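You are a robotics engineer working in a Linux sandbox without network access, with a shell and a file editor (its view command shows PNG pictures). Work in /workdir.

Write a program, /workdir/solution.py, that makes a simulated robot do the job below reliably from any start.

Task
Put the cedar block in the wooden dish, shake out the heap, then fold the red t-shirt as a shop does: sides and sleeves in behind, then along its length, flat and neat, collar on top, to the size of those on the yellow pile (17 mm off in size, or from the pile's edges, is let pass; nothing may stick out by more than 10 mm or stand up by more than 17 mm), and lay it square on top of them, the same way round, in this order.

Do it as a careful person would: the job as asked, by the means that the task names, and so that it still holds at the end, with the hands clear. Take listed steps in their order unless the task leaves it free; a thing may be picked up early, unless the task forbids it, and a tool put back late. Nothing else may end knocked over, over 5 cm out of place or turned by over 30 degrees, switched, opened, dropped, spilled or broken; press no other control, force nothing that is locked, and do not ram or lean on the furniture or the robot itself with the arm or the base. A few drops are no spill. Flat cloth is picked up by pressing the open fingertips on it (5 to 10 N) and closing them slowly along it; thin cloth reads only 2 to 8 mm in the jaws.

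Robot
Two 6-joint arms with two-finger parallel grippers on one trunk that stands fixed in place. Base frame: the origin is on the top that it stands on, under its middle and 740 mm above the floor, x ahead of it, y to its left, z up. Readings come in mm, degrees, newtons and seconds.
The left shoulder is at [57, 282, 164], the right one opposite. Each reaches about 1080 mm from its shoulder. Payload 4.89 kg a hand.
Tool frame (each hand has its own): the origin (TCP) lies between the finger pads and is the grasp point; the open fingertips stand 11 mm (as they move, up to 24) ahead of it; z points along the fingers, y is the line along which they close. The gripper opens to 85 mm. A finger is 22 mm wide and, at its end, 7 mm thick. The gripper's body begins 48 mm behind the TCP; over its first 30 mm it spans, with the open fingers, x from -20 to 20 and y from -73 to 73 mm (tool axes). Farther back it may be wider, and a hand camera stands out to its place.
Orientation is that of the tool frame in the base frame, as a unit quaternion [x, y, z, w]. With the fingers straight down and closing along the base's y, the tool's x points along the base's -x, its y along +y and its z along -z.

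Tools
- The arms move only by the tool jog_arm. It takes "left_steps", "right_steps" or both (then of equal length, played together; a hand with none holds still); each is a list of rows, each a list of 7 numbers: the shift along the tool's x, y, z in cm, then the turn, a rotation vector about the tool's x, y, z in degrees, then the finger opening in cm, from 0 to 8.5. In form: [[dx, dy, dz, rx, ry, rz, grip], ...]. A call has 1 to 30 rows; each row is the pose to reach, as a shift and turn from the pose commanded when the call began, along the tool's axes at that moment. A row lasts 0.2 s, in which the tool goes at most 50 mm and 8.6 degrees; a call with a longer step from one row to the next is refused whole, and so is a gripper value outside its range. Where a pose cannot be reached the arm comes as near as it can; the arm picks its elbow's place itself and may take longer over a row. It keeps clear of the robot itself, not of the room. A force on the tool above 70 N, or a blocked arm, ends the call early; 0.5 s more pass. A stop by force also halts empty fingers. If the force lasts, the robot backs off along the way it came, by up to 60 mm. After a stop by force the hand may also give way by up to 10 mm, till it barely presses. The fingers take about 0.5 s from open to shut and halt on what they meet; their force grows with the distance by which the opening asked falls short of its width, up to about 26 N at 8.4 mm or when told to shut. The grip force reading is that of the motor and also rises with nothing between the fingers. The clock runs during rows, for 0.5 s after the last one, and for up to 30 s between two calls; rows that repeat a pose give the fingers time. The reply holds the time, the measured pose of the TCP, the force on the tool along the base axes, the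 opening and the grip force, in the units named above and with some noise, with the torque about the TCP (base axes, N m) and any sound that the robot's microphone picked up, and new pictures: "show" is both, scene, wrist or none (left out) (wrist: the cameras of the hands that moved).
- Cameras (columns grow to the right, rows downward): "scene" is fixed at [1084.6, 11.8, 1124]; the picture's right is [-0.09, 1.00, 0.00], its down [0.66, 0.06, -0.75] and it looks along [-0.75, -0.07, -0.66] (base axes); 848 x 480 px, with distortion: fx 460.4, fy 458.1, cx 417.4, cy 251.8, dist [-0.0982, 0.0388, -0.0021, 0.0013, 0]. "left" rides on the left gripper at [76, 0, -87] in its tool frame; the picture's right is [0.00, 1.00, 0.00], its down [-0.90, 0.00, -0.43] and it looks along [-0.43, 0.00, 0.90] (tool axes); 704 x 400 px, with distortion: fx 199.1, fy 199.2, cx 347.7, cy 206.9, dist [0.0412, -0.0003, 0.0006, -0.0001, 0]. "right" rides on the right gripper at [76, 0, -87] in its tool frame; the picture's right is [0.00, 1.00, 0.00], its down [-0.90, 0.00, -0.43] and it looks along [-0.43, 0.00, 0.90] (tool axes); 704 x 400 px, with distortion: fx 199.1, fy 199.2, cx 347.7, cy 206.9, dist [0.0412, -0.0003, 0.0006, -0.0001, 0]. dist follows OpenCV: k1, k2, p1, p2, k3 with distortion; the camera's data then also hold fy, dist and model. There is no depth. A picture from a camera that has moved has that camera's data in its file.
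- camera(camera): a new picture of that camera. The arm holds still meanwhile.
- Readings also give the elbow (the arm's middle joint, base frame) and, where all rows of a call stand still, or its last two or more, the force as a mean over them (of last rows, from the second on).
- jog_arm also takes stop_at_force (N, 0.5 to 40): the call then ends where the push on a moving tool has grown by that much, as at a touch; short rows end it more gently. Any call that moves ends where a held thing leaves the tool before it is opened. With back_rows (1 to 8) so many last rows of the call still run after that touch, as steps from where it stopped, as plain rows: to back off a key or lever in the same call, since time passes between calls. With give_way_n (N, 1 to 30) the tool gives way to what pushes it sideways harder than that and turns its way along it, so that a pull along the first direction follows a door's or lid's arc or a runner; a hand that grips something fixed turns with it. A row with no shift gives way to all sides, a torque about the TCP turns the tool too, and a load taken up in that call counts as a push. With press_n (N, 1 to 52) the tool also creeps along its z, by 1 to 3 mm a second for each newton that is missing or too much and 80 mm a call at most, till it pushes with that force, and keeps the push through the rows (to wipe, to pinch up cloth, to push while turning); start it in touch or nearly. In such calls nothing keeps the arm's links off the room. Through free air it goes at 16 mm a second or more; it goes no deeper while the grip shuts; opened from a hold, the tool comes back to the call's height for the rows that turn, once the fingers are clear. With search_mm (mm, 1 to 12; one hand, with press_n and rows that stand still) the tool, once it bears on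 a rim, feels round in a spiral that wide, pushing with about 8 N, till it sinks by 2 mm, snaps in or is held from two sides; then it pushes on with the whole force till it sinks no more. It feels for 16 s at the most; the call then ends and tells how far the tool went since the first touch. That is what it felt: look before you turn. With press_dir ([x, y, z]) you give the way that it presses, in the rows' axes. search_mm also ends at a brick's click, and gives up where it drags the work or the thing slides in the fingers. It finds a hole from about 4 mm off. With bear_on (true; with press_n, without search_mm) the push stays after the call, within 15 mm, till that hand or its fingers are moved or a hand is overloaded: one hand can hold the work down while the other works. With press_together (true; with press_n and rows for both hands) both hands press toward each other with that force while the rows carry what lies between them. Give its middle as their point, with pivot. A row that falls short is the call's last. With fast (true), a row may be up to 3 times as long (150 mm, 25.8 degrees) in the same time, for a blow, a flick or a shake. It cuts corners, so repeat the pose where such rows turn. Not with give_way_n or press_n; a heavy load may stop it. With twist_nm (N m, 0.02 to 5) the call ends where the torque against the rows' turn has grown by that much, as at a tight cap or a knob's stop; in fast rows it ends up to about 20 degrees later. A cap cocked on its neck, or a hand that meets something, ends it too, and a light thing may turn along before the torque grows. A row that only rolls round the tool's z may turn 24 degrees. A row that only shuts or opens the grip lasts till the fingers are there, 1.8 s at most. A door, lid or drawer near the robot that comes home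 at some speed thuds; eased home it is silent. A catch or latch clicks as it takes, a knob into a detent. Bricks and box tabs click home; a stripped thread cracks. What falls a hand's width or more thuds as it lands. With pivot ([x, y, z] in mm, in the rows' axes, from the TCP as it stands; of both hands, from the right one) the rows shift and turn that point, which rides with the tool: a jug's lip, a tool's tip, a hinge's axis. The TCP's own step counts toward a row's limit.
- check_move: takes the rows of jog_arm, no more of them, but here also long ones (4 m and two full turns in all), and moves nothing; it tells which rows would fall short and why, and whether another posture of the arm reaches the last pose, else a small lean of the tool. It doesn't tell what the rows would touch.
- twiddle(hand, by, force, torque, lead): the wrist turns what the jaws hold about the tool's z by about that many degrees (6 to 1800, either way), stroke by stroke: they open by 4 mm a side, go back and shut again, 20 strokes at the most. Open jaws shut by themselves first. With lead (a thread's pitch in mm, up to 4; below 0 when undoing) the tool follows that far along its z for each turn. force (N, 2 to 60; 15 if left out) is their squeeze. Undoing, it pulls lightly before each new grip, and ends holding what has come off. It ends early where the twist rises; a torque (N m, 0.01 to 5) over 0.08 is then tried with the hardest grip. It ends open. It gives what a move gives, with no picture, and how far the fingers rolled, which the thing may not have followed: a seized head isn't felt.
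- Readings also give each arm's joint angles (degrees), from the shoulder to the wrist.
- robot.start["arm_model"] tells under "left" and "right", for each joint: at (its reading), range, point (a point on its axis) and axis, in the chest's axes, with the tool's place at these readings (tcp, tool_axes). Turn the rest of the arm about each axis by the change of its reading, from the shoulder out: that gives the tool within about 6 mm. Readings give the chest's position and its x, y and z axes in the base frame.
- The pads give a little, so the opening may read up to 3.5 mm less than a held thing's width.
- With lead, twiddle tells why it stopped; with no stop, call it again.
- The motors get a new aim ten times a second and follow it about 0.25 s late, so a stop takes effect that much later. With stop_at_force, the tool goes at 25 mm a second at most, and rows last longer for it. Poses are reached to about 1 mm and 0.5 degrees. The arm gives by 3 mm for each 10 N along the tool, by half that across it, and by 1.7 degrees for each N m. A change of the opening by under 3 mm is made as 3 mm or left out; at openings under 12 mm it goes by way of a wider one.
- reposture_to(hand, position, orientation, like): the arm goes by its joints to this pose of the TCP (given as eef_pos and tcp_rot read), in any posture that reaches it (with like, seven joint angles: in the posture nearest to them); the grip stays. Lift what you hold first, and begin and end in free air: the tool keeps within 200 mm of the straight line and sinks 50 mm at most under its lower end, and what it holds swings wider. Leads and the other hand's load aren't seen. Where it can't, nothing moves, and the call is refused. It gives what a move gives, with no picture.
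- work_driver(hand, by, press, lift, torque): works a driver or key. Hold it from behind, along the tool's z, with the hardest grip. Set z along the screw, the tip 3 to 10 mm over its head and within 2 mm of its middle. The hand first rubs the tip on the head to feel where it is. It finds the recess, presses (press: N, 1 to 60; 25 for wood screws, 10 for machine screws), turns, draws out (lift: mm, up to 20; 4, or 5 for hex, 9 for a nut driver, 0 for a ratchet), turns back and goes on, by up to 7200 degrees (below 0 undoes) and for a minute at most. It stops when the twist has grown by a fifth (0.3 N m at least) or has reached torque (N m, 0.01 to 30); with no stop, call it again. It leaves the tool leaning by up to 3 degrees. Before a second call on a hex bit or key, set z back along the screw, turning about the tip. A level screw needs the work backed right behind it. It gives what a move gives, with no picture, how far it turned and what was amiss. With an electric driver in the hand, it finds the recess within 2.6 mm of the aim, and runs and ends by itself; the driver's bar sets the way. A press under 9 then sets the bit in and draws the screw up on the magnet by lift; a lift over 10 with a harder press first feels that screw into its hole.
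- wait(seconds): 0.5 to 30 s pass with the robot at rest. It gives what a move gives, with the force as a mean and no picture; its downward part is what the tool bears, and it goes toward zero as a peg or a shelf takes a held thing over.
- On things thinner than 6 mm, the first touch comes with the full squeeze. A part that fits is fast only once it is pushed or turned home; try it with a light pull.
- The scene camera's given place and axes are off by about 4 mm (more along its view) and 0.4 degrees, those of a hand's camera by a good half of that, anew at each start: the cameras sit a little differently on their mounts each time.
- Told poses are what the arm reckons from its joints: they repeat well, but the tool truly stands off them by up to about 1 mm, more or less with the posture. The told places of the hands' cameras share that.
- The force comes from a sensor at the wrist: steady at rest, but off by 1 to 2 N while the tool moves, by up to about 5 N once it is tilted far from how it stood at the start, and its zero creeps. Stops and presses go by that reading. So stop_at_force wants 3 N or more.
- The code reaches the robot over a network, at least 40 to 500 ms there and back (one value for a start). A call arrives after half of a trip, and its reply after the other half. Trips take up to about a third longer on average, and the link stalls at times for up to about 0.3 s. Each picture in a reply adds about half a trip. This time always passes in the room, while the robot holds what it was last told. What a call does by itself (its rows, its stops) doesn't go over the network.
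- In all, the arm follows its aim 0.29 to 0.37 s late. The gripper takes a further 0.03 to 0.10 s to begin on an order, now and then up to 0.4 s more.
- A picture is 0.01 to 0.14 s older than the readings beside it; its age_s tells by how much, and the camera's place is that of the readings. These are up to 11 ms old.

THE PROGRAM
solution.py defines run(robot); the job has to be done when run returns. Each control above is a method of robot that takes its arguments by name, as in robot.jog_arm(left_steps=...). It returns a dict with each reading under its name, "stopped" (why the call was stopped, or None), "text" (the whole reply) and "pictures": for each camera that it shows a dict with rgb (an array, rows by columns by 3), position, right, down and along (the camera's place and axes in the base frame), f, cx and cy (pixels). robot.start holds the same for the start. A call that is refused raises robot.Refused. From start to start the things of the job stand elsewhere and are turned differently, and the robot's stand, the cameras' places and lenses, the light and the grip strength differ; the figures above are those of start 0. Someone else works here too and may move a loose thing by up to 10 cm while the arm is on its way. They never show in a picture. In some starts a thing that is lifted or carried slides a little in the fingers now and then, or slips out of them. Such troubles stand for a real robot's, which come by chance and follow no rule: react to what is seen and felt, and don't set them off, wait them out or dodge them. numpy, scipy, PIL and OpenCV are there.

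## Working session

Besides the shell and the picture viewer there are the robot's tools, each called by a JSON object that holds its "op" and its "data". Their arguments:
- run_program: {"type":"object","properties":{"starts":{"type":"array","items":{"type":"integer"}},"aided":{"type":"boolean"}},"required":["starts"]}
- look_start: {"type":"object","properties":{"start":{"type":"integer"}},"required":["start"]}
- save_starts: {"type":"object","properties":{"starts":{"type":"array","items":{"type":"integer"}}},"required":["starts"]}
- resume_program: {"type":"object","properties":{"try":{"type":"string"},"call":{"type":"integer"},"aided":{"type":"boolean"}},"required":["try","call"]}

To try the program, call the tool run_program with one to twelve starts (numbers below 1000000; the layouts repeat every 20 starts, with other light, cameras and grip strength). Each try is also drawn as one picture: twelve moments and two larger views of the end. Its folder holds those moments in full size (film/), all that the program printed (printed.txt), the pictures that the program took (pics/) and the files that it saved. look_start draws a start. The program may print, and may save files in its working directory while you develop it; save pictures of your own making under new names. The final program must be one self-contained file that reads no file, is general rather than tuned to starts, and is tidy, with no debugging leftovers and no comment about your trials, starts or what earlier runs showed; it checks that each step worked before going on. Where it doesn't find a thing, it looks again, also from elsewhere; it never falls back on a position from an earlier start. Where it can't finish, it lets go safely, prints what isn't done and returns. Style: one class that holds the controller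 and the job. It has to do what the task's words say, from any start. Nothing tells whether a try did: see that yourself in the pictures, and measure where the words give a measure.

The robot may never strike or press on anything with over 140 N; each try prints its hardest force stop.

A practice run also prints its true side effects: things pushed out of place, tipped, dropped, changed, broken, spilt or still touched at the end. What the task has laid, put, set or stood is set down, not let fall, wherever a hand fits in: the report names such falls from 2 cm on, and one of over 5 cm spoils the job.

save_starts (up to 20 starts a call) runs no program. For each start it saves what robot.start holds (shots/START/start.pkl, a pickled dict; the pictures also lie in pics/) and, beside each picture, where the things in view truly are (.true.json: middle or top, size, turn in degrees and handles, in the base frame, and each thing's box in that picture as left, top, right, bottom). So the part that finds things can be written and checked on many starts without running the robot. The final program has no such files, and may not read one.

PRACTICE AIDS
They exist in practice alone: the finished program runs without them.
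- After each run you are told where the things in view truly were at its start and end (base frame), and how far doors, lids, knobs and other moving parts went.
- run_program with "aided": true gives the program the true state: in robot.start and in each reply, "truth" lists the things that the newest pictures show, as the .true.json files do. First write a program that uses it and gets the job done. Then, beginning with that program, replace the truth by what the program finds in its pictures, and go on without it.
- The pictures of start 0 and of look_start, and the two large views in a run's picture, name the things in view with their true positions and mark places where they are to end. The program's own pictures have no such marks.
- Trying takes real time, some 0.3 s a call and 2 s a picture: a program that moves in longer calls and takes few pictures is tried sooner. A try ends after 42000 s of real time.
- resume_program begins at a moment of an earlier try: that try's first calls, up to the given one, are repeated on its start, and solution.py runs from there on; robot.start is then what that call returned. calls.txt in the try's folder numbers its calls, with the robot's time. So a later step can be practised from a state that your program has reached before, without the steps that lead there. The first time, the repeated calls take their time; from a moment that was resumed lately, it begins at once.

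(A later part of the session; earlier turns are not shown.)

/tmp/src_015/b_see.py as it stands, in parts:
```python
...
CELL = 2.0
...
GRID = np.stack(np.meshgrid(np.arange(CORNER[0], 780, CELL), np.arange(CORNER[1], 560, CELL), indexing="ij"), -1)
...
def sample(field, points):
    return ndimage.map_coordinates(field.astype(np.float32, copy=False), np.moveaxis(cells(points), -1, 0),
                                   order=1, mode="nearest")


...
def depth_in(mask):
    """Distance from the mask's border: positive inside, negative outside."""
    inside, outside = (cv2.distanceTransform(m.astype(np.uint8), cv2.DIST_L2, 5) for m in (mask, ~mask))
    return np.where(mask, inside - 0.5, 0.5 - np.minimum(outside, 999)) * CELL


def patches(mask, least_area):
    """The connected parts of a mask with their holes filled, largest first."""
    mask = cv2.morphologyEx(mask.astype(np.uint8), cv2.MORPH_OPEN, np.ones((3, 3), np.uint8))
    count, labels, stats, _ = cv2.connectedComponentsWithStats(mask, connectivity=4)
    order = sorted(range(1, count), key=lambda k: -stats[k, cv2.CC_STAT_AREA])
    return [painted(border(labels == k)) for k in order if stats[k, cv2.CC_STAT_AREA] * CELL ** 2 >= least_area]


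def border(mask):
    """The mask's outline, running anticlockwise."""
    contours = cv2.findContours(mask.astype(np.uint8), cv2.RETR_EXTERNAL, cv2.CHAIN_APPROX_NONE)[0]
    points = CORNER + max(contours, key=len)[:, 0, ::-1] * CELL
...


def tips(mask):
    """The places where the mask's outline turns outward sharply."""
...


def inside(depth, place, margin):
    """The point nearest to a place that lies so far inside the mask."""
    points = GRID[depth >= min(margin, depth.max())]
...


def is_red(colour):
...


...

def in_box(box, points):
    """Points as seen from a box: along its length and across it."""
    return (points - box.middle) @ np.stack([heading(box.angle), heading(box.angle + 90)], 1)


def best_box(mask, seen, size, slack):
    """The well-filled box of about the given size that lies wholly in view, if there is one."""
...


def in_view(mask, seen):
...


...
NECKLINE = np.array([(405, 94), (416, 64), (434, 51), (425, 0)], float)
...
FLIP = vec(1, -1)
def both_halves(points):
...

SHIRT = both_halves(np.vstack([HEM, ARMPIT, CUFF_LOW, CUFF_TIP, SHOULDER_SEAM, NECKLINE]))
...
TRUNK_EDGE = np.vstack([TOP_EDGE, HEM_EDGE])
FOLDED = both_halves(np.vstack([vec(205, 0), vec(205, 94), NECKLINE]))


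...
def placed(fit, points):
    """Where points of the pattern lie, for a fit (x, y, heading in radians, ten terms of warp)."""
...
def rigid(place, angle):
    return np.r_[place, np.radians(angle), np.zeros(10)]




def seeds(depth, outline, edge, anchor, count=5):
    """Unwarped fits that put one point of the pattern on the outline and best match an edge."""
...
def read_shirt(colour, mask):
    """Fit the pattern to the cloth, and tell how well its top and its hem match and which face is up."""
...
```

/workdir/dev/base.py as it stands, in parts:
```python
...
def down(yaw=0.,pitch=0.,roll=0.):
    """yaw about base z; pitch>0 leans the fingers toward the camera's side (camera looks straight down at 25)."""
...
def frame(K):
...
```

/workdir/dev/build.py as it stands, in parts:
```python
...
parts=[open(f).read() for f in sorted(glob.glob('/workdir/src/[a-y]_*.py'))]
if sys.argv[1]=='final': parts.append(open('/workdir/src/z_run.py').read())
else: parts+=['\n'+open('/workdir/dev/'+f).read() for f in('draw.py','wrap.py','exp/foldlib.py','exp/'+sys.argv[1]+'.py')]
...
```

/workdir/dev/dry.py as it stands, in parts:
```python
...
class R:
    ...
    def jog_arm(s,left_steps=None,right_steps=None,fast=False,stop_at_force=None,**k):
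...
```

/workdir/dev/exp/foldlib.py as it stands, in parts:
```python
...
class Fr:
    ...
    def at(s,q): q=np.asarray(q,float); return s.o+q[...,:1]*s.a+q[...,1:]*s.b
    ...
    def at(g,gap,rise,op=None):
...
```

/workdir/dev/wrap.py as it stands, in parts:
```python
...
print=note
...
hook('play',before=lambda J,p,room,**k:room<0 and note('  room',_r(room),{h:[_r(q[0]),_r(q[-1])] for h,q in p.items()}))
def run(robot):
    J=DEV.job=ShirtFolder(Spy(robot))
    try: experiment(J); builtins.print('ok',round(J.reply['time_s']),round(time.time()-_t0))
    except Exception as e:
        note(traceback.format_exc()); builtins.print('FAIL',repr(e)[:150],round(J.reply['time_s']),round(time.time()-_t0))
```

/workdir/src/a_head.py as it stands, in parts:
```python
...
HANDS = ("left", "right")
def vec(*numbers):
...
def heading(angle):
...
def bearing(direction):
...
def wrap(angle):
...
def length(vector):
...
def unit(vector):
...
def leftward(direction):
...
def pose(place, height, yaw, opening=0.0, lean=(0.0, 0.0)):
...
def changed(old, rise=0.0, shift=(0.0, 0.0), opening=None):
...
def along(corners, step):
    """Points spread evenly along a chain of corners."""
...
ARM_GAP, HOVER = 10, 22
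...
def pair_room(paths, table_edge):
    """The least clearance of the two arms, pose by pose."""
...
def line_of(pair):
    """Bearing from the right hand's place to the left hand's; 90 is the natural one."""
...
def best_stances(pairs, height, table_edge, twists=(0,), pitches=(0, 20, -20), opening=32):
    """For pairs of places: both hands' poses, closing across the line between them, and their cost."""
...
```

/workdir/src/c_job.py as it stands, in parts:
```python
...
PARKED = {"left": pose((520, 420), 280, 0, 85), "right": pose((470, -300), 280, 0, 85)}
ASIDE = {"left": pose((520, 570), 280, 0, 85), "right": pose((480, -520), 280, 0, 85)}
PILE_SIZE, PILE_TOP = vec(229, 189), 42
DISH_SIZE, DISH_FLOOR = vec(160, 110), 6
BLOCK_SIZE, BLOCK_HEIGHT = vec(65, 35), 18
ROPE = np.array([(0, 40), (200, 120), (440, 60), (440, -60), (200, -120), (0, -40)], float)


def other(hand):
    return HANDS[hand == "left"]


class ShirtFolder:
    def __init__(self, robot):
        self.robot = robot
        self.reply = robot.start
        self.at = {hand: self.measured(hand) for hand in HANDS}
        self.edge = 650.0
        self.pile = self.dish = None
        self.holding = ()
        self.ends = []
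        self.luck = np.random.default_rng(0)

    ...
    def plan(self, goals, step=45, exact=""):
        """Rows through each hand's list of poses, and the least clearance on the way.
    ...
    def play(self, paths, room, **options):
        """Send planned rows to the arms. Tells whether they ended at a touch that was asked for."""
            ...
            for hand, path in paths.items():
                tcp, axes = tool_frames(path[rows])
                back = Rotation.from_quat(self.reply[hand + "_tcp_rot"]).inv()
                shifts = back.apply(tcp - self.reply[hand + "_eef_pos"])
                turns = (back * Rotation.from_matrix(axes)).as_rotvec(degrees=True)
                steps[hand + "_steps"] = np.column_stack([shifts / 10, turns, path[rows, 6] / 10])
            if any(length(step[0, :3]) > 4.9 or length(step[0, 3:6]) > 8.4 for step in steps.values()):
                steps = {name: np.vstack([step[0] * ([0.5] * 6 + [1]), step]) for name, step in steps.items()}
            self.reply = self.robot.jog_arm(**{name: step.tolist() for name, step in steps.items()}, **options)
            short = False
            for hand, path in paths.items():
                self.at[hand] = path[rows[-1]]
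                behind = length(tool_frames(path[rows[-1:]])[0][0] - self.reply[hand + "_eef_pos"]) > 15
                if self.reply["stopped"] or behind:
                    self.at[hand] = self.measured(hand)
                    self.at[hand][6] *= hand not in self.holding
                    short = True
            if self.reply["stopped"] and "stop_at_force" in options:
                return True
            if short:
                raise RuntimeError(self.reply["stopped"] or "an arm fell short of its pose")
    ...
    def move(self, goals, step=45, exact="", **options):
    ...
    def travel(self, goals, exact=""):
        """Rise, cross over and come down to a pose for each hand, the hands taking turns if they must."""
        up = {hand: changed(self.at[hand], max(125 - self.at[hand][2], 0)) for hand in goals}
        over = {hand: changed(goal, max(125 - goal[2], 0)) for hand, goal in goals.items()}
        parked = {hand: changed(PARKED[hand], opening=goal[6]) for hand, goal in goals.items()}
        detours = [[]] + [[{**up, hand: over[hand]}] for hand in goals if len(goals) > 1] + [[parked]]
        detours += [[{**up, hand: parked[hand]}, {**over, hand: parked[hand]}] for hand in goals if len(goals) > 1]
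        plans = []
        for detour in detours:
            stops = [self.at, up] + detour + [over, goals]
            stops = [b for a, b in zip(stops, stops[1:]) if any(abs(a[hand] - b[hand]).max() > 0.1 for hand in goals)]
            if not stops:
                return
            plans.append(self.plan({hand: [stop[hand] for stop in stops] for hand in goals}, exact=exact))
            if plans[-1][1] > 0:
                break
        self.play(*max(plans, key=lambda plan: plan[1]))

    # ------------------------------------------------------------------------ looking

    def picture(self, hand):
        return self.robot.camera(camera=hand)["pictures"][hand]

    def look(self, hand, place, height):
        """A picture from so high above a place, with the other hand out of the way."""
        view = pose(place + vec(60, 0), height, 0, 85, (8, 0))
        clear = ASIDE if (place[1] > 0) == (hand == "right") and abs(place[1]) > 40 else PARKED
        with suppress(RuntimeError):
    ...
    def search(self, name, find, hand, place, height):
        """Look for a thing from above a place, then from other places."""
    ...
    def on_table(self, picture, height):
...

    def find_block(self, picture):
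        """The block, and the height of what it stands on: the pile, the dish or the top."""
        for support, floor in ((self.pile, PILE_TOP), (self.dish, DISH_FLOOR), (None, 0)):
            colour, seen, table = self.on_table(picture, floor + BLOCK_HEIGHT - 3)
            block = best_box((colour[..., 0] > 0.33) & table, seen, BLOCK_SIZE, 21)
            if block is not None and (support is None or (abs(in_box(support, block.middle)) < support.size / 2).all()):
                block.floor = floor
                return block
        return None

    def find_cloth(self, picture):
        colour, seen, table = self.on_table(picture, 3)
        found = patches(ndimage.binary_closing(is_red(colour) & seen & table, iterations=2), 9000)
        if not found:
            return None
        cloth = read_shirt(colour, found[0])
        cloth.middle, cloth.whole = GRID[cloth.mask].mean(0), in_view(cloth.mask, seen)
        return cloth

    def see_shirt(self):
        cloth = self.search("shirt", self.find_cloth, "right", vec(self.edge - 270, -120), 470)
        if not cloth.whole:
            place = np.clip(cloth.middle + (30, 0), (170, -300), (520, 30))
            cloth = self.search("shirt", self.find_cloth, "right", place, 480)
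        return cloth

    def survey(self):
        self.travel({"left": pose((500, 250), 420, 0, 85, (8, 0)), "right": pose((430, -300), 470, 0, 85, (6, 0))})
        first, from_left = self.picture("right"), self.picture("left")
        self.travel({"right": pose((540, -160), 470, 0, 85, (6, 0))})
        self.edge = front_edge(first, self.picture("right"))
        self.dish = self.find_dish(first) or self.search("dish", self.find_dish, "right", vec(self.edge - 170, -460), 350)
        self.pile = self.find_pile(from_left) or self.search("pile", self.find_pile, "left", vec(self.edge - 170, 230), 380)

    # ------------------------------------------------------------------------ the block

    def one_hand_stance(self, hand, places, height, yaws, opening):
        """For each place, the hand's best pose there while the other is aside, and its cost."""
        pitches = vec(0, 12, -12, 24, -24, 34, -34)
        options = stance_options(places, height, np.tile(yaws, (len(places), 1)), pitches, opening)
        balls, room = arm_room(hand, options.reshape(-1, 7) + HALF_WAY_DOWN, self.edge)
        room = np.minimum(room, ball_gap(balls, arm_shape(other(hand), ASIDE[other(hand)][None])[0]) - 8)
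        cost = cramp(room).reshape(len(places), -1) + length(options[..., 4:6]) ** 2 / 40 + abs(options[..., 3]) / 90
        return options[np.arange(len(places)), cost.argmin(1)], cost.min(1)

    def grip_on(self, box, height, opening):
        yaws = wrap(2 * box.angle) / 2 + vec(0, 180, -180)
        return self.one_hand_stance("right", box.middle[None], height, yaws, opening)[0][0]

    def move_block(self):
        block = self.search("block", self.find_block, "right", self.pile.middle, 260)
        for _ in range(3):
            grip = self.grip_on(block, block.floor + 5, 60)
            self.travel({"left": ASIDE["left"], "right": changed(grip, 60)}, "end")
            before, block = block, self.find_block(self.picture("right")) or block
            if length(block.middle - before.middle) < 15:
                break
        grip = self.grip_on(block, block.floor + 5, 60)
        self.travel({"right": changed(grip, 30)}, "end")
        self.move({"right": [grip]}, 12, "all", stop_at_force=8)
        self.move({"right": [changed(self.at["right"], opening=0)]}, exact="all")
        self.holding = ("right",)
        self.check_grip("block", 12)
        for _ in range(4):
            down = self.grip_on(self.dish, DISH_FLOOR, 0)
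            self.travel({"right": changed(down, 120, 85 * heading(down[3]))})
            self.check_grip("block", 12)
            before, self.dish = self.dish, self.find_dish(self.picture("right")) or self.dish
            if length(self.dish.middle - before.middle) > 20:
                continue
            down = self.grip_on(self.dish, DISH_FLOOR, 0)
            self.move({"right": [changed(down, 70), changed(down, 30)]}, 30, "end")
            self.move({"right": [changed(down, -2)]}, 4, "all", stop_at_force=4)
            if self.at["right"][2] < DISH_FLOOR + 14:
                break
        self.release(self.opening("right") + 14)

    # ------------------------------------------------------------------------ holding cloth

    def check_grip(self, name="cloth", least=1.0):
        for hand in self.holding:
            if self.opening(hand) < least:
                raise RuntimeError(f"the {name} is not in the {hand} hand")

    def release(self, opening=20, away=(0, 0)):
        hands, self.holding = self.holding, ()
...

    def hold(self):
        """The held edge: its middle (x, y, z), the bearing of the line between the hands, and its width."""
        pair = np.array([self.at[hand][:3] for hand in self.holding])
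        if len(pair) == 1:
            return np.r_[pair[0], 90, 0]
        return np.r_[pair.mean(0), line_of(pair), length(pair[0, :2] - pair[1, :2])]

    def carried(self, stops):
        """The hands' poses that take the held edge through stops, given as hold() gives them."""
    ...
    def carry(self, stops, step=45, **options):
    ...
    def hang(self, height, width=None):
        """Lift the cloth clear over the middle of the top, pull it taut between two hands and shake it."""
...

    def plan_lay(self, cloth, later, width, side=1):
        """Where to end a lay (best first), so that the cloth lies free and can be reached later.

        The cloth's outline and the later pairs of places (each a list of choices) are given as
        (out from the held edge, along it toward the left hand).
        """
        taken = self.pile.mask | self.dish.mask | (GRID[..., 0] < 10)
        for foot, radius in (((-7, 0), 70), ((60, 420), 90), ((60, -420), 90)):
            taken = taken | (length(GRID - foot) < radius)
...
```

```bash
cd /workdir && cp -r src /tmp/src_old && python3 - <<'E'
import re
s=open('src/b_see.py').read()
s=s.replace('''def in_box(box, points):
    """Points as seen from a box: along its length and across it."""
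    return (points - box.middle) @ np.stack([heading(box.angle), heading(box.angle + 90)], 1)
''','''def frame(middle, angle):
    return SimpleNamespace(middle=middle, angle=angle)


def in_box(box, points):
    """Points as seen from a box or frame: along its length and to its left."""
    return (points - box.middle) @ heading(vec(box.angle, box.angle + 90)).T


def from_box(box, points):
    return box.middle + np.asarray(points, float) @ heading(vec(box.angle, box.angle + 90))


def within(box, points):
    """How far points lie inside a box's sides."""
    return (box.size / 2 - abs(in_box(box, points))).min(-1)
''')
s=s.replace('''FOLDED = both_halves(np.vstack([vec(205, 0), vec(205, 94), NECKLINE]))
''','''# Where it is held by its top or its hem, as the left and the right hand lay it down.
BY_TOP, BY_HEM = np.array([(384, -118), (384, 118)], float), np.array([(14, 134), (14, -134)], float)
# The line of the first fold, and the outline that it leaves.
BY_SIDE = np.array([(384, 91), (16, 91)], float)
ONE_SIDE_IN = np.vstack([vec(0, 91), vec(405, 91), SHIRT[8:9] * FLIP, SHIRT[10:]])
# Cloth that was hung by one point, as (out from that point, across).
ROPE = np.array([(0, 40), (200, 120), (440, 60), (440, -60), (200, -120), (0, -40)], float)
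''')
s=s.replace('''    return np.r_[place, np.radians(angle), np.zeros(10)]




''','''    return np.r_[place, np.radians(angle), np.zeros(10)]


''')
s+='''

def span(work, axis, at):
    """The two ends of the folded cloth along one axis of its frame, at a place on the other."""
    points = in_box(work, work.outline)
    apart = abs(points[:, 1 - axis] - at)
    crossing = points[apart < apart.min() + 3, axis]
    return vec(crossing.min() - 1, crossing.max() + 1)


def read_folds(cloth, angle):
    """Measure cloth that is being folded, in a frame along its first fold, and tell its stage.

    The angle is a rough bearing of that fold, from the hem toward the collar.
    """
    work = frame(cloth.middle, angle)
    work.outline = border(cloth.mask)
    for _ in range(4):
        ahead = in_box(work, work.outline)[:, 0]
        stations = np.linspace(ahead.min() + 35, ahead.max() - 35, 24)
        right, left = np.array([span(work, 1, station) for station in stations]).T
        widths = left - right
        straight = left if widths.max() > 230 else (left + right) / 2
        work.angle += np.degrees(np.arctan2(np.median(straight[12:] - straight[:12]), stations[12] - stations[0]))
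    work.size = vec(np.ptp(ahead) + CELL, np.median(widths))
    work.middle = from_box(work, ((ahead.min() + ahead.max()) / 2, np.median(left) - work.size[1] / 2))
    narrow = 166 < widths.min() and widths.max() < 202
    if np.ptp(left) > 16:
        work.stage = None
    elif 208 < work.size[0] < 243:
        work.stage = "packet" if narrow and cloth.face_up else None
    elif 400 < work.size[0] < 450 and not cloth.face_up:
        sleeve_out = 215 < widths[:11].min() and widths[:11].max() < 265 and 295 < widths.max() < 355
        work.stage = "strip" if narrow else "one side in" if sleeve_out else None
    else:
        work.stage = None
    return work
'''
open('src/b_see.py','w').write(s)

s=open('src/c_job.py').read()
s=s.replace('''ROPE = np.array([(0, 40), (200, 120), (440, 60), (440, -60), (200, -120), (0, -40)], float)
''','''FOLDED_LENGTH = 228
# The hands' way onto the pile, back from where they end: (along, to the left, height, turn).
ONTO_PILE = np.array([(-160, -70, 85, 62), (-130, 0, 85, 42), (-85, 18, 85, 22), (-45, 10, 75, 8), (-15, 2, 62, 0),
                      (0, 0, 53, 0)], float)
''')
s=s.replace('''    return HANDS[hand == "left"]
''','''    return HANDS[hand == "left"]


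def either_way(*pairs):
    """Pairs of places for the left and the right hand, or the other way about."""
    return [np.array(pairs, float), np.array(pairs, float)[:, ::-1]]
''')
s=s.replace('''        self.pile = self.dish = None
''','''        self.pile = self.dish = self.work = None
''')
s=s.replace('''            self.reply = self.robot.jog_arm(**{name: step.tolist() for name, step in steps.items()}, **options)
''','''            try:
                self.reply = self.robot.jog_arm(**{name: step.tolist() for name, step in steps.items()}, **options)
            except self.robot.Refused as refusal:
                raise RuntimeError(str(refusal)) from refusal
''')
s=s.replace('''        self.play(*max(plans, key=lambda plan: plan[1]))
''','''        self.play(*max(plans, key=lambda plan: plan[1]))

    def make_room(self):
        """Step the hands out of a tight place."""
        shifts = [vec(*(35 * heading(angle)), rise) for angle in range(0, 360, 45) for rise in (0, 20)] + [vec(0, 0, 0)]
        options = {hand: [changed(self.at[hand], shift[2], shift[:2]) for shift in shifts] for hand in HANDS}
        ends = {"left": np.repeat(options["left"], len(shifts), 0), "right": np.tile(options["right"], (len(shifts), 1))}
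        room = pair_room(ends, self.edge)
        if room[-1] < 12:
            self.play({hand: ends[hand][[room.argmax()]] for hand in HANDS}, 0)
''')
a=s.index('    def find_block'); b=s.index('    def see_shirt')
s=s[:a]+'''    def find_block(self, picture):
        """The block, and the height of what it stands on: the pile, the dish or the top."""
        for floor in (PILE_TOP, DISH_FLOOR, 0):
            colour, seen, table = self.on_table(picture, floor + BLOCK_HEIGHT - 3)
            block = best_box((colour[..., 0] > 0.33) & table, seen, BLOCK_SIZE, 21)
            if block is not None:
                on_pile, in_dish = (within(box, block.middle) > 0 for box in (self.pile, self.dish))
                block.floor = PILE_TOP * on_pile + DISH_FLOOR * in_dish
                if abs(block.floor - floor) < 10:
                    return block
        return None

    def find_cloth(self, picture, height=3):
        colour, seen, table = self.on_table(picture, height)
        found = patches(ndimage.binary_closing(is_red(colour) & seen & table, iterations=2), 9000)
        if not found:
            return None
        cloth = read_shirt(colour, found[0])
        cloth.middle, cloth.whole = GRID[cloth.mask].mean(0), in_view(cloth.mask, seen)
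        return cloth

    def see_pile(self):
        self.pile = self.search("pile", self.find_pile, "left", self.pile.middle, 330)

    def see_work(self):
        """Look at the cloth that is being folded, from above where it was left."""
        for _ in range(2):
            on_pile = within(self.pile, self.work.middle) > 0
            hand, height, level = ("left", 330, PILE_TOP + 10) if on_pile else ("right", 380, 7)
            place = np.clip(self.work.middle, (230, -330), (520, 340))
            cloth = self.search("shirt", lambda picture: self.find_cloth(picture, level), hand, place, height)
            expected, self.work = self.work.middle, read_folds(cloth, self.work.angle)
            if cloth.whole and length(self.work.middle - expected) < 90:
                break
        return self.work

'''+s[b:]
a=s.index('    def one_hand_stance'); b=s.index('    def grip_on')
s=s[:a]+s[a:b].replace('[0]) - 8)','[0]) - ARM_GAP)')+s[b:]
s=s.replace('''        self.release(self.opening("right") + 14)
''','''        self.release([self.opening("right") + 14] * 2)
''')
a=s.index('    # ------------------------------------------------------------------------ holding cloth')
s=s[:a]+'''    def see_block_in_dish(self):
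        self.dish = self.search("dish", self.find_dish, "right", self.dish.middle, 240)
        block = self.find_block(self.picture("right"))
        return block is not None and block.floor == DISH_FLOOR

    def clear_pile(self):
        for _ in range(5):
            try:
                self.move_block()
            except RuntimeError as trouble:
                self.recover(trouble, cloth=False)
            if self.see_block_in_dish():
                return
            with suppress(RuntimeError):
                self.see_pile()
        raise RuntimeError("the block does not stay in the dish")

    # ------------------------------------------------------------------------ holding cloth

    def check_grip(self, name="cloth", least=1.0):
        for hand in self.holding:
            if self.opening(hand) < least:
                raise RuntimeError(f"the {name} is not in the {hand} hand")

    def release(self, openings=(20, 20), way=(0, 0), shifts=(0, 0, 8)):
        """Open the fingers step by step while shifting along a way, and rise with the last shift."""
        hands, self.holding = self.holding, ()
        steps = list(zip([0] * len(openings) + [50], shifts, [*openings, openings[-1]]))
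        self.move({hand: [changed(self.at[hand], rise, shift * vec(*way), opening) for rise, shift, opening in steps]
                   for hand in hands}, 30)

    def footing(self, places):
        """The height that fingers come down on at places, and a cost where they would meet a rim."""
        pile, dish = within(self.pile, places), within(self.dish, places)
        return PILE_TOP * (pile > 0), 1000 * ((pile > -40) & (pile < 15) | (dish > -45))

    def stance_for(self, pair, twists=(0, 30, -30), opening=32, floor=None):
        """Both hands' poses for a pinch at two places, and how awkward they are."""
        pair = np.array(pair, float)
        floors, rims = self.footing(pair) if floor is None else (floor, vec(0))
        stances, cost = best_stances(pair[None], 0.5, self.edge, twists, (0, 12, -12, 24, -24), opening)
        stances[0, :, 2] += floors
        return dict(zip(HANDS, stances[0])), cost[0] + rims.sum()

    def pinch(self, stance, inward=(0, 0)):
        """Press the open fingertips on the cloth and close them along it, onto the inward one if given."""
        self.travel({**ASIDE, **{hand: changed(goal, HOVER) for hand, goal in stance.items()}}, "end")
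        idle = {hand: self.reply[hand + "_ft_force"][2] for hand in stance}
        self.move({hand: [changed(goal, rise) for rise in (12, 6, 2, 0)] for hand, goal in stance.items()}, exact="all")
        closing = {}
        for hand, goal in stance.items():
            deeper = np.clip(0.3 * (7 + idle[hand] - self.reply[hand + "_ft_force"][2]), 0, 2)
            openings = [*np.linspace(goal[6], 13, round((goal[6] - 13) / 9) + 1), 0, 0]
            closing[hand] = [changed(goal, -deeper, vec(*inward) * (goal[6] - max(opening, 4)) / 2, opening)
                             for opening in openings]
        self.holding = tuple(stance)
        self.move(closing, exact="all")
        self.check_grip()

'''+s[s.index('    def hold(self)'):s.index('    def plan_lay')]+'''    def plan_lay(self, outline, later, width):
        """Where to end a lay (best first), so that the cloth lies free and can be reached later.

        All is given as (out from the held edge, along it toward the left hand). A later task is a
        list of choices; a choice is a pair of places to pinch, and any pairs to carry them to.
        """
        taken = self.pile.mask | self.dish.mask | (GRID[..., 0] < 10)
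        for foot, radius in (((-7, 0), 60), ((60, 420), 85), ((60, -420), 85)):
            taken = taken | (length(GRID - foot) < radius)
        free = depth_in(~taken)
        deep = outline[:, 0].max()
        points = np.vstack([along(np.vstack([outline, outline[0]]), 35), along(np.array([(0, 0), (deep, 0)]), 70)])
        ends = np.array([(0, width / 2), (0, -width / 2)])
        tasks = [([[ends + (share * (deep + 130), 0)]], share * deep + 7, np.inf) for share in (0, 1, 0.5, 0.2)]
        tasks[1:1] = [(choices, 0, most) for choices, most in later]

        def laid(lays, local):
            line = heading(lays[:, None, 2])
            return lays[:, None, :2] - leftward(line) * local[:, :1] + line * local[:, 1:]

        def awkward(lays, pairs, height):
            cost = 0
            for index, pair in enumerate(pairs):
                places, pinching = laid(lays, np.array(pair, float)), height < 20 and not index
                pitches = (0, 24, -24) if pinching else (0, 22, -22, 44, -44)
                cost = cost + best_stances(places, height, self.edge, (0,), pitches)[1]
                cost = cost + (height < 20) * (np.maximum(45 - sample(free, places), 0) ** 2).sum(1) / 4
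            return cost

        def best(lays):
            cost = np.zeros(len(lays))
            for drag, weight, overhang in ((0, 1, 1), (70, 0.05, 0.01)):
                where = laid(lays, points + (drag, 0))
                cost += weight * (np.maximum(28 - sample(free, where), 0) ** 2).sum(1) / 25
                cost += overhang * (np.maximum(where[..., 0] - self.edge + 18, 0) ** 2).sum(1) / 25
            cost += (length(laid(lays, points).mean(1) - (self.edge - 280, -140)) / 100) ** 2
            for count, (choices, height, most) in enumerate(tasks):
                keep = np.argsort(cost)[:1200 // (count + 1)]
                lays, cost = lays[keep], cost[keep]
                cost += np.minimum(np.min([awkward(lays, pairs, height) for pairs in choices], 0), most)
            return lays[np.argsort(cost)]

        def lattice(*axes):
            return np.stack(np.meshgrid(*axes), -1).reshape(-1, 3).astype(float)

        rough = best(lattice(np.arange(60, 620, 35), np.arange(-400, 200, 35), np.arange(-30, 211, 12)))
        fine = best(rough[0] + lattice(np.arange(-24, 25, 12), np.arange(-24, 25, 12), (-6, 0, 6)))
        return np.vstack([fine[:3], rough[:12]])

    def lay(self, outline, held=((0, 1), (0, -1)), later=()):
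        """Lower the hanging cloth while drawing it over the top, and let go.

        The outline, the held pair and the later tasks share one frame; gives where that frame comes to lie.
        """
        held = np.array(held, float)
        edge = frame(held.mean(0), bearing(held[0] - held[1]) - 90)
        outline, width = in_box(edge, outline), self.hold()[4]
        later = [([in_box(edge, np.array(pairs, float)) for pairs in choices], most) for choices, most in later]
        deep = outline[:, 0].max()
        for x, y, line in self.plan_lay(outline, later, max(width, 130)):
            out = heading(line - 90)
            stops = [np.r_[(x, y) + out * far, height, line, width]
                     for far, height in ((deep + 130, deep + 25), (22, 20), (0, 7))]
            if self.plan(self.carried(stops))[1] > 2:
                break
        else:
            raise RuntimeError("there is no room to lay the shirt down")
        self.carry([stops[0]] * 3, 35)
        self.carry(stops[1:], 35)
        self.ends = [self.at[hand][:2] for hand in self.holding]
        self.release(way=-out)
        return frame(from_box(frame(vec(x, y), line - 90), in_box(edge, vec(0, 0))), line - 90 - edge.angle)

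    def set_down(self, cloth):
        """Bring what is still in the hands down onto the top."""
        if cloth and self.hold()[2] > 170:
            self.hang(490, self.hold()[4])
            self.lay(ROPE)
        else:
            self.move({hand: [changed(self.at[hand], 10 * cloth - self.at[hand][2])] for hand in self.holding},
                      12, stop_at_force=5)

    def recover(self, trouble, cloth=True):
        """Get free and put down whatever is still held after a step went wrong."""
        print("setback:", trouble)
        empty = [hand for hand in self.holding if self.opening(hand) < 1]
        self.holding = tuple(hand for hand in self.holding if hand not in empty)
        with suppress(RuntimeError):
            self.make_room()
        with suppress(RuntimeError):
            if empty:
                self.move({hand: [changed(self.at[hand], 30, opening=20)] for hand in empty})
                self.travel({hand: ASIDE[hand] for hand in empty})
        for gently in (cloth, False):
            with suppress(RuntimeError):
                if self.holding:
                    self.set_down(gently)
                    break
        with suppress(RuntimeError):
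            if self.holding:
                self.release([24 if cloth else 60] * 2)

    # ------------------------------------------------------------------------ shaking out

    def draw_out(self, shirt):
        """Pick the heap up by one of its tips, shake it and draw it out over the top."""
        corners = np.vstack([tips(shirt.mask), shirt.middle])
        places = np.array([inside(shirt.depth, corner, 12) for corner in corners])
        floors, liking = self.footing(places)
        liking = liking + length(corners - (self.edge - 250, -140)) / 15 - length(corners - shirt.middle) / 10
        choices = []
        for hand, yaws in (("left", np.arange(-120, 31, 30)), ("right", np.arange(-30, 121, 30))):
            stances, cost = self.one_hand_stance(hand, places, 0.5, yaws, 44)
            cost += liking + self.luck.normal(0, 1.5, len(cost))
            choices.append((cost.min(), hand, changed(stances[cost.argmin()], floors[cost.argmin()])))
        _, hand, stance = min(choices, key=lambda choice: choice[0])
        self.ends = []
        self.pinch({hand: stance})
        self.hang(490)
        self.lay(ROPE, later=[(either_way([(12, 0), (420, 0)]), np.inf)])

    def open_up(self, shirt):
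        """Take cloth that shows no known edge by an end that was held last and the tip farthest from there."""
        corners = np.vstack([tips(shirt.mask), shirt.middle])
        ends = [corners[length(corners - end).argmin()] for end in self.ends]
        if len(ends) == 1:
            far = corners[length(corners - ends[0]).argmax()]
        else:
            far = corners[abs((corners - ends[0]) @ leftward(unit(self.ends[1] - self.ends[0]))).argmax()]
        choices = []
        for end in ends:
            pair = [inside(shirt.depth, place, 12) for place in (end, far)]
            bias = self.luck.uniform(0, 10) + 10 * max(220 - length(end - far), 0)
            choices += [(stance, cost + bias) for stance, cost in map(self.stance_for, (pair, pair[::-1]))]
        stance, cost = min(choices, key=lambda choice: choice[1])
        if cost > 900:
            return self.draw_out(shirt)
        self.ends = []
        self.pinch(stance)
        self.hang(470)
        half = self.hold()[4] / 2
        deep = np.clip(560 - half, 330, 430)
        self.lay(np.array([(0, half + 20), (deep, 150), (deep, -150), (0, -half - 20)]))

    def relay(self, shirt):
        """Take the shirt by its shoulders or its hem, shake it and lay it anew, face up where the hands can.

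        The face that hangs toward the robot comes to lie underneath. Tells whether there was a way.
        """
        choices = []
        for held, known, liking in ((BY_TOP, shirt.top > 0.7 and shirt.overlap > 0.72, 0),
                                    (BY_HEM, shirt.hem > 0.68 and shirt.overlap > 0.6, 15)):
            pair = [inside(shirt.depth, place, 13) for place in placed(shirt.fit, held)]
            for turned in (False, True) if known else ():
                stance, cost = self.stance_for(pair[::-1] if turned else pair)
                face_up = shirt.face_up != turned
                choices.append((cost + liking + 200 * (not face_up), stance, held, face_up))
        cost, stance, held, face_up = min(choices, key=lambda choice: choice[0], default=(np.inf,) * 4)
        if cost > 900:
            return False
        next_pair = BY_SIDE * FLIP if face_up else (BY_HEM if held is BY_TOP else BY_TOP)[::-1]
        self.pinch(stance)
        self.hang(440, np.clip(length(held[0] - held[1]), self.hold()[4] + 6, self.hold()[4] + 25))
        self.lay(SHIRT, held, [([[next_pair]], np.inf)])
        return True

    def shake_out(self):
        """Work the cloth until it lies flat and face up; gives the stance for its first fold."""
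        self.ends, relaid = [], False
        for _ in range(12):
            try:
                shirt = self.see_shirt()
                if relaid and shirt.face_up and shirt.top > 0.72 and shirt.hem > 0.8 and shirt.overlap > 0.86:
                    stance, cost = self.stance_for(placed(shirt.fit, BY_SIDE * FLIP + ((0, 0), (0, 9))), (0, 20, -20))
                    if cost < 900:
                        return stance
                relaid = self.relay(shirt)
                if not relaid:
                    (self.open_up if self.ends else self.draw_out)(shirt)
            except RuntimeError as trouble:
                self.recover(trouble)
        raise RuntimeError("the shirt does not come to lie flat")

    # ------------------------------------------------------------------------ folding

    def first_side(self, stance):
        """Lift the shirt along its first fold and lay it face down, with that side hanging in behind."""
        self.pinch(stance)
        self.hang(380, self.hold()[4] + 6)
        later = [(either_way([(397, 70), (397, -70)], [(30, 70), (30, -70)]), np.inf),
                 (either_way([(306, -216), (16, -128)], [(306, 40), (16, -48)]), np.inf),
                 ([[[(172, 68), (172, -68)]]], 60)]
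        laid = self.lay(ONE_SIDE_IN, BY_SIDE, later)
        self.work = frame(from_box(laid, (212, -40)), laid.angle)

    def fold_over(self, feet, targets, bite, landing):
        """Pinch an edge at two places, from its rim up to the feet, and turn it over onto the targets."""
        way = unit((targets - feet).sum(0))
        places, choices = feet - way * bite / 2, []
        for order in ([0, 1], [1, 0]):
            twist = wrap(2 * (bearing(way) + 90 - line_of(places[order]))) / 2
            stance, cost = self.stance_for(places[order], (twist,), floor=0)
            cost += best_stances(targets[order][None], 8, self.edge, (twist,), (0, 22, -22, 44, -44))[1][0]
            choices.append((cost, stance, order))
        _, stance, order = min(choices, key=lambda choice: choice[0])
        self.pinch(stance, way)
        arcs = {}
        for hand, index in zip(HANDS, order):
            start = self.at[hand]
            chord = targets[index] - start[:2]
            arcs[hand] = [pose(start[:2] + chord * (1 - np.cos(np.pi * share)) / 2,
                               max(0.375 * length(chord), 28) * np.sin(np.pi * share) + landing[index] * share ** 0.5,
                               start[3], 0, start[4:6] * (1 - share)) for share in [*np.linspace(0, 1, 15)[1:], 1]]
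        self.move(arcs, 30)
        self.check_grip()
        self.release([20] * 5, way, (4, 8, 17, 25, 34, 44))

    def second_side(self, work):
        """Turn the other side and its sleeve in, by the hem's corner and the cuff's tip."""
        points = in_box(work, work.outline)
        fold = work.size[1] / 2
        hem = np.median([span(work, 0, fold - v)[0] for v in range(30, 210, 15)])
        side = np.median([span(work, 1, hem + u)[0] for u in range(15, 65, 8)])
        cuff = points[(points @ vec(0.1, -1)).argmax()]
        feet = np.array([(hem + 16, side + 29), cuff + (0, 32)])
        targets = feet * FLIP + 2 * np.outer(fold - vec(176, 186), (0, 1))
        self.work = frame(from_box(work, (0, fold - 91)), work.angle)
        self.fold_over(from_box(work, feet), from_box(work, targets), 28, (8, 11))

    def collar_down(self, work):
        """Turn the upper half over onto the lower one, which brings the front and the collar on top."""
        low, high = (np.median([span(work, 1, u).mean() for u in stations])
                     for stations in ((-190, -175, -150), (130, 150, 170)))
        shoulders = np.mean([span(work, 0, high + v)[1] for v in (70, -70)])
        fold = work.size[0] / 2 - FOLDED_LENGTH
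        feet = np.array([(shoulders - 27, high + v) for v in (70, -70)])
        targets = feet * -FLIP + (2 * fold, low - high)
        self.work = frame(from_box(work, (fold - FOLDED_LENGTH / 2 - 15, 0)), work.angle)
        self.fold_over(from_box(work, feet), from_box(work, targets), 28, (12, 12))

    # ------------------------------------------------------------------------ stacking

    def tow(self, work, goal):
        """Pull the packet by the middle of its fold toward a place where two hands can take it."""
        place = from_box(work, (span(work, 0, 0)[1] - 11, 0))
        way = goal - place
        choices = [self.one_hand_stance(hand, place[None], 1, vec(work.angle + turn), 30) + (hand,)
                   for hand, turn in (("right", -90), ("left", -90), ("left", -270))]
        stances, _, hand = min(choices, key=lambda choice: choice[1][0])
        self.pinch({hand: stances[0]}, -heading(work.angle))
        turn = np.clip(wrap(bearing(way) - work.angle), -45, 45) * min(length(way) / 200, 1)
        self.work = frame(goal - 100 * heading(work.angle + turn), work.angle + turn)
        start = self.at[hand]
        self.move({hand: [pose(start[:2] + way * share, 14, start[3] + turn * share) for share in (0.1, 1)]}, 22)
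        self.check_grip()
        self.release((14, 24, 34, 34), heading(self.work.angle), (4, 9, 14, 14, 18))

    def stack(self, work):
        """Take the packet by its fold and draw it up onto the pile, or straighten it there."""
        on_pile = within(self.pile, work.middle) > 40
        if not on_pile:
            self.see_pile()
        goal = frame(self.pile.middle, self.pile.angle + 180)
        pair = np.array([(span(work, 0, v)[1] - 11, v) for v in (68, -68)])
        stance, cost = self.stance_for(from_box(work, pair), (0,), 30, PILE_TOP + 0.5 if on_pile else 0.5)
        end = frame(from_box(goal, pair.mean(0)), goal.angle)
        if cost > 900 and not on_pile:
            return self.tow(work, from_box(end, (-170, -215)))
        self.pinch(stance, -heading(work.angle))
        start = self.hold()
        line = start[3] + wrap(goal.angle - work.angle)
        routes = [ONTO_PILE[-1:]] if on_pile else self.routes(np.r_[in_box(end, start[:2]), start[2], start[3] - line])
        routes = [[np.r_[from_box(end, stop[:2]), stop[2], line + stop[3], start[4]] for stop in route] for route in routes]
        stops = next((stops for stops in routes if self.plan(self.carried(stops), 20)[1] > 2), routes[0])
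        try:
            self.carry(stops, 20)
        finally:
            self.work = frame(self.hold()[:2] - 90 * heading(self.hold()[3] - 90), self.hold()[3] - 90)
        self.release((14, 24, 34, 34), heading(goal.angle), (4, 9, 14, 14, 18))

    @staticmethod
    def routes(start):
        """Ways from a start onto the pile, given as in ONTO_PILE, the widest swing first."""
        for first, entry in enumerate(ONTO_PILE[:3]):
            if start[1] < entry[1] - 30:
                near = np.r_[entry[:2] + 80 * unit(start[:2] - entry[:2]), 70, entry[3] + 8]
                lifted = start + (near - start) * min(45 / length((near - start)[:2]), 0.5)
                lifted[2] = 40
                yield np.vstack([lifted, near, ONTO_PILE[first:]])
        yield np.vstack([start + (10, 0, 60, 0), ONTO_PILE[-2:]])

    def astray(self, work):
        """How far the packet's corners lie from where they belong on the pile."""
        corners = np.array([(1, 1), (1, -1), (-1, -1), (-1, 1)]) * work.size / 2
        return abs(in_box(frame(self.pile.middle, self.pile.angle + 180), from_box(work, corners)) - corners).max()

    def fold_and_stack(self):
        """Go by what the cloth looks like, step by step, until it lies square on the pile."""
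        self.first_side(self.shake_out())
        steps = {"one side in": self.second_side, "strip": self.collar_down, "packet": self.stack}
        allowed = [7, 8, 10, 12]
        for _ in range(12):
            work = self.see_work()
            if work.stage is None:
                break
            if work.stage == "packet" and self.astray(work) < 50:
                if self.astray(work) < allowed.pop(0):
                    return
                if not allowed:
                    break
            try:
                steps[work.stage](work)
            except RuntimeError as trouble:
                self.recover(trouble)
        raise RuntimeError("the shirt does not lie neatly")

    # ------------------------------------------------------------------------ the whole job

    def do_shirt(self):
        for attempts_left in reversed(range(4)):
            try:
                return self.fold_and_stack()
            except RuntimeError as trouble:
                if not attempts_left:
                    raise
                self.recover(trouble)

    def run(self):
        to_do = ["the block is not in the dish", "the shirt is not folded and on the pile"]
        try:
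            self.survey()
            self.clear_pile()
            to_do.pop(0)
            self.see_pile()
            self.do_shirt()
            to_do = ["the block is no longer in the dish"]
            if not self.see_block_in_dish():
                self.clear_pile()
            to_do = []
        except RuntimeError as trouble:
            self.recover(trouble)
        with suppress(RuntimeError):
            self.travel(PARKED)
        print("not done: " + "; ".join(to_do) if to_do else "done")
'''
open('src/c_job.py','w').write(s)
open('src/z_run.py','w').write('''

def run(robot):
    ShirtFolder(robot).run()
''')
E
cat > /tmp/c.py <<'E'
exec(open('/workdir/dev/lib.py').read())
print(SHIRT); print(ONE_SIDE_IN)
E
python3 /tmp/c.py
```

```text
[[   0.  148.]
 [ 256.  148.]
 [ 248.  184.]
 [ 318.  241.]
 [ 390.  136.]
 [ 405.   94.]
 [ 416.   64.]
 [ 434.   51.]
 [ 425.    0.]
 [ 425.   -0.]
 [ 434.  -51.]
 [ 416.  -64.]
 [ 405.  -94.]
 [ 390. -136.]
 [ 318. -241.]
 [ 248. -184.]
 [ 256. -148.]
 [   0. -148.]]
[[   0.   91.]
 [ 405.   91.]
 [ 425.   -0.]
 [ 434.  -51.]
 [ 416.  -64.]
 [ 405.  -94.]
 [ 390. -136.]
 [ 318. -241.]
 [ 248. -184.]
 [ 256. -148.]
 [   0. -148.]]
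```

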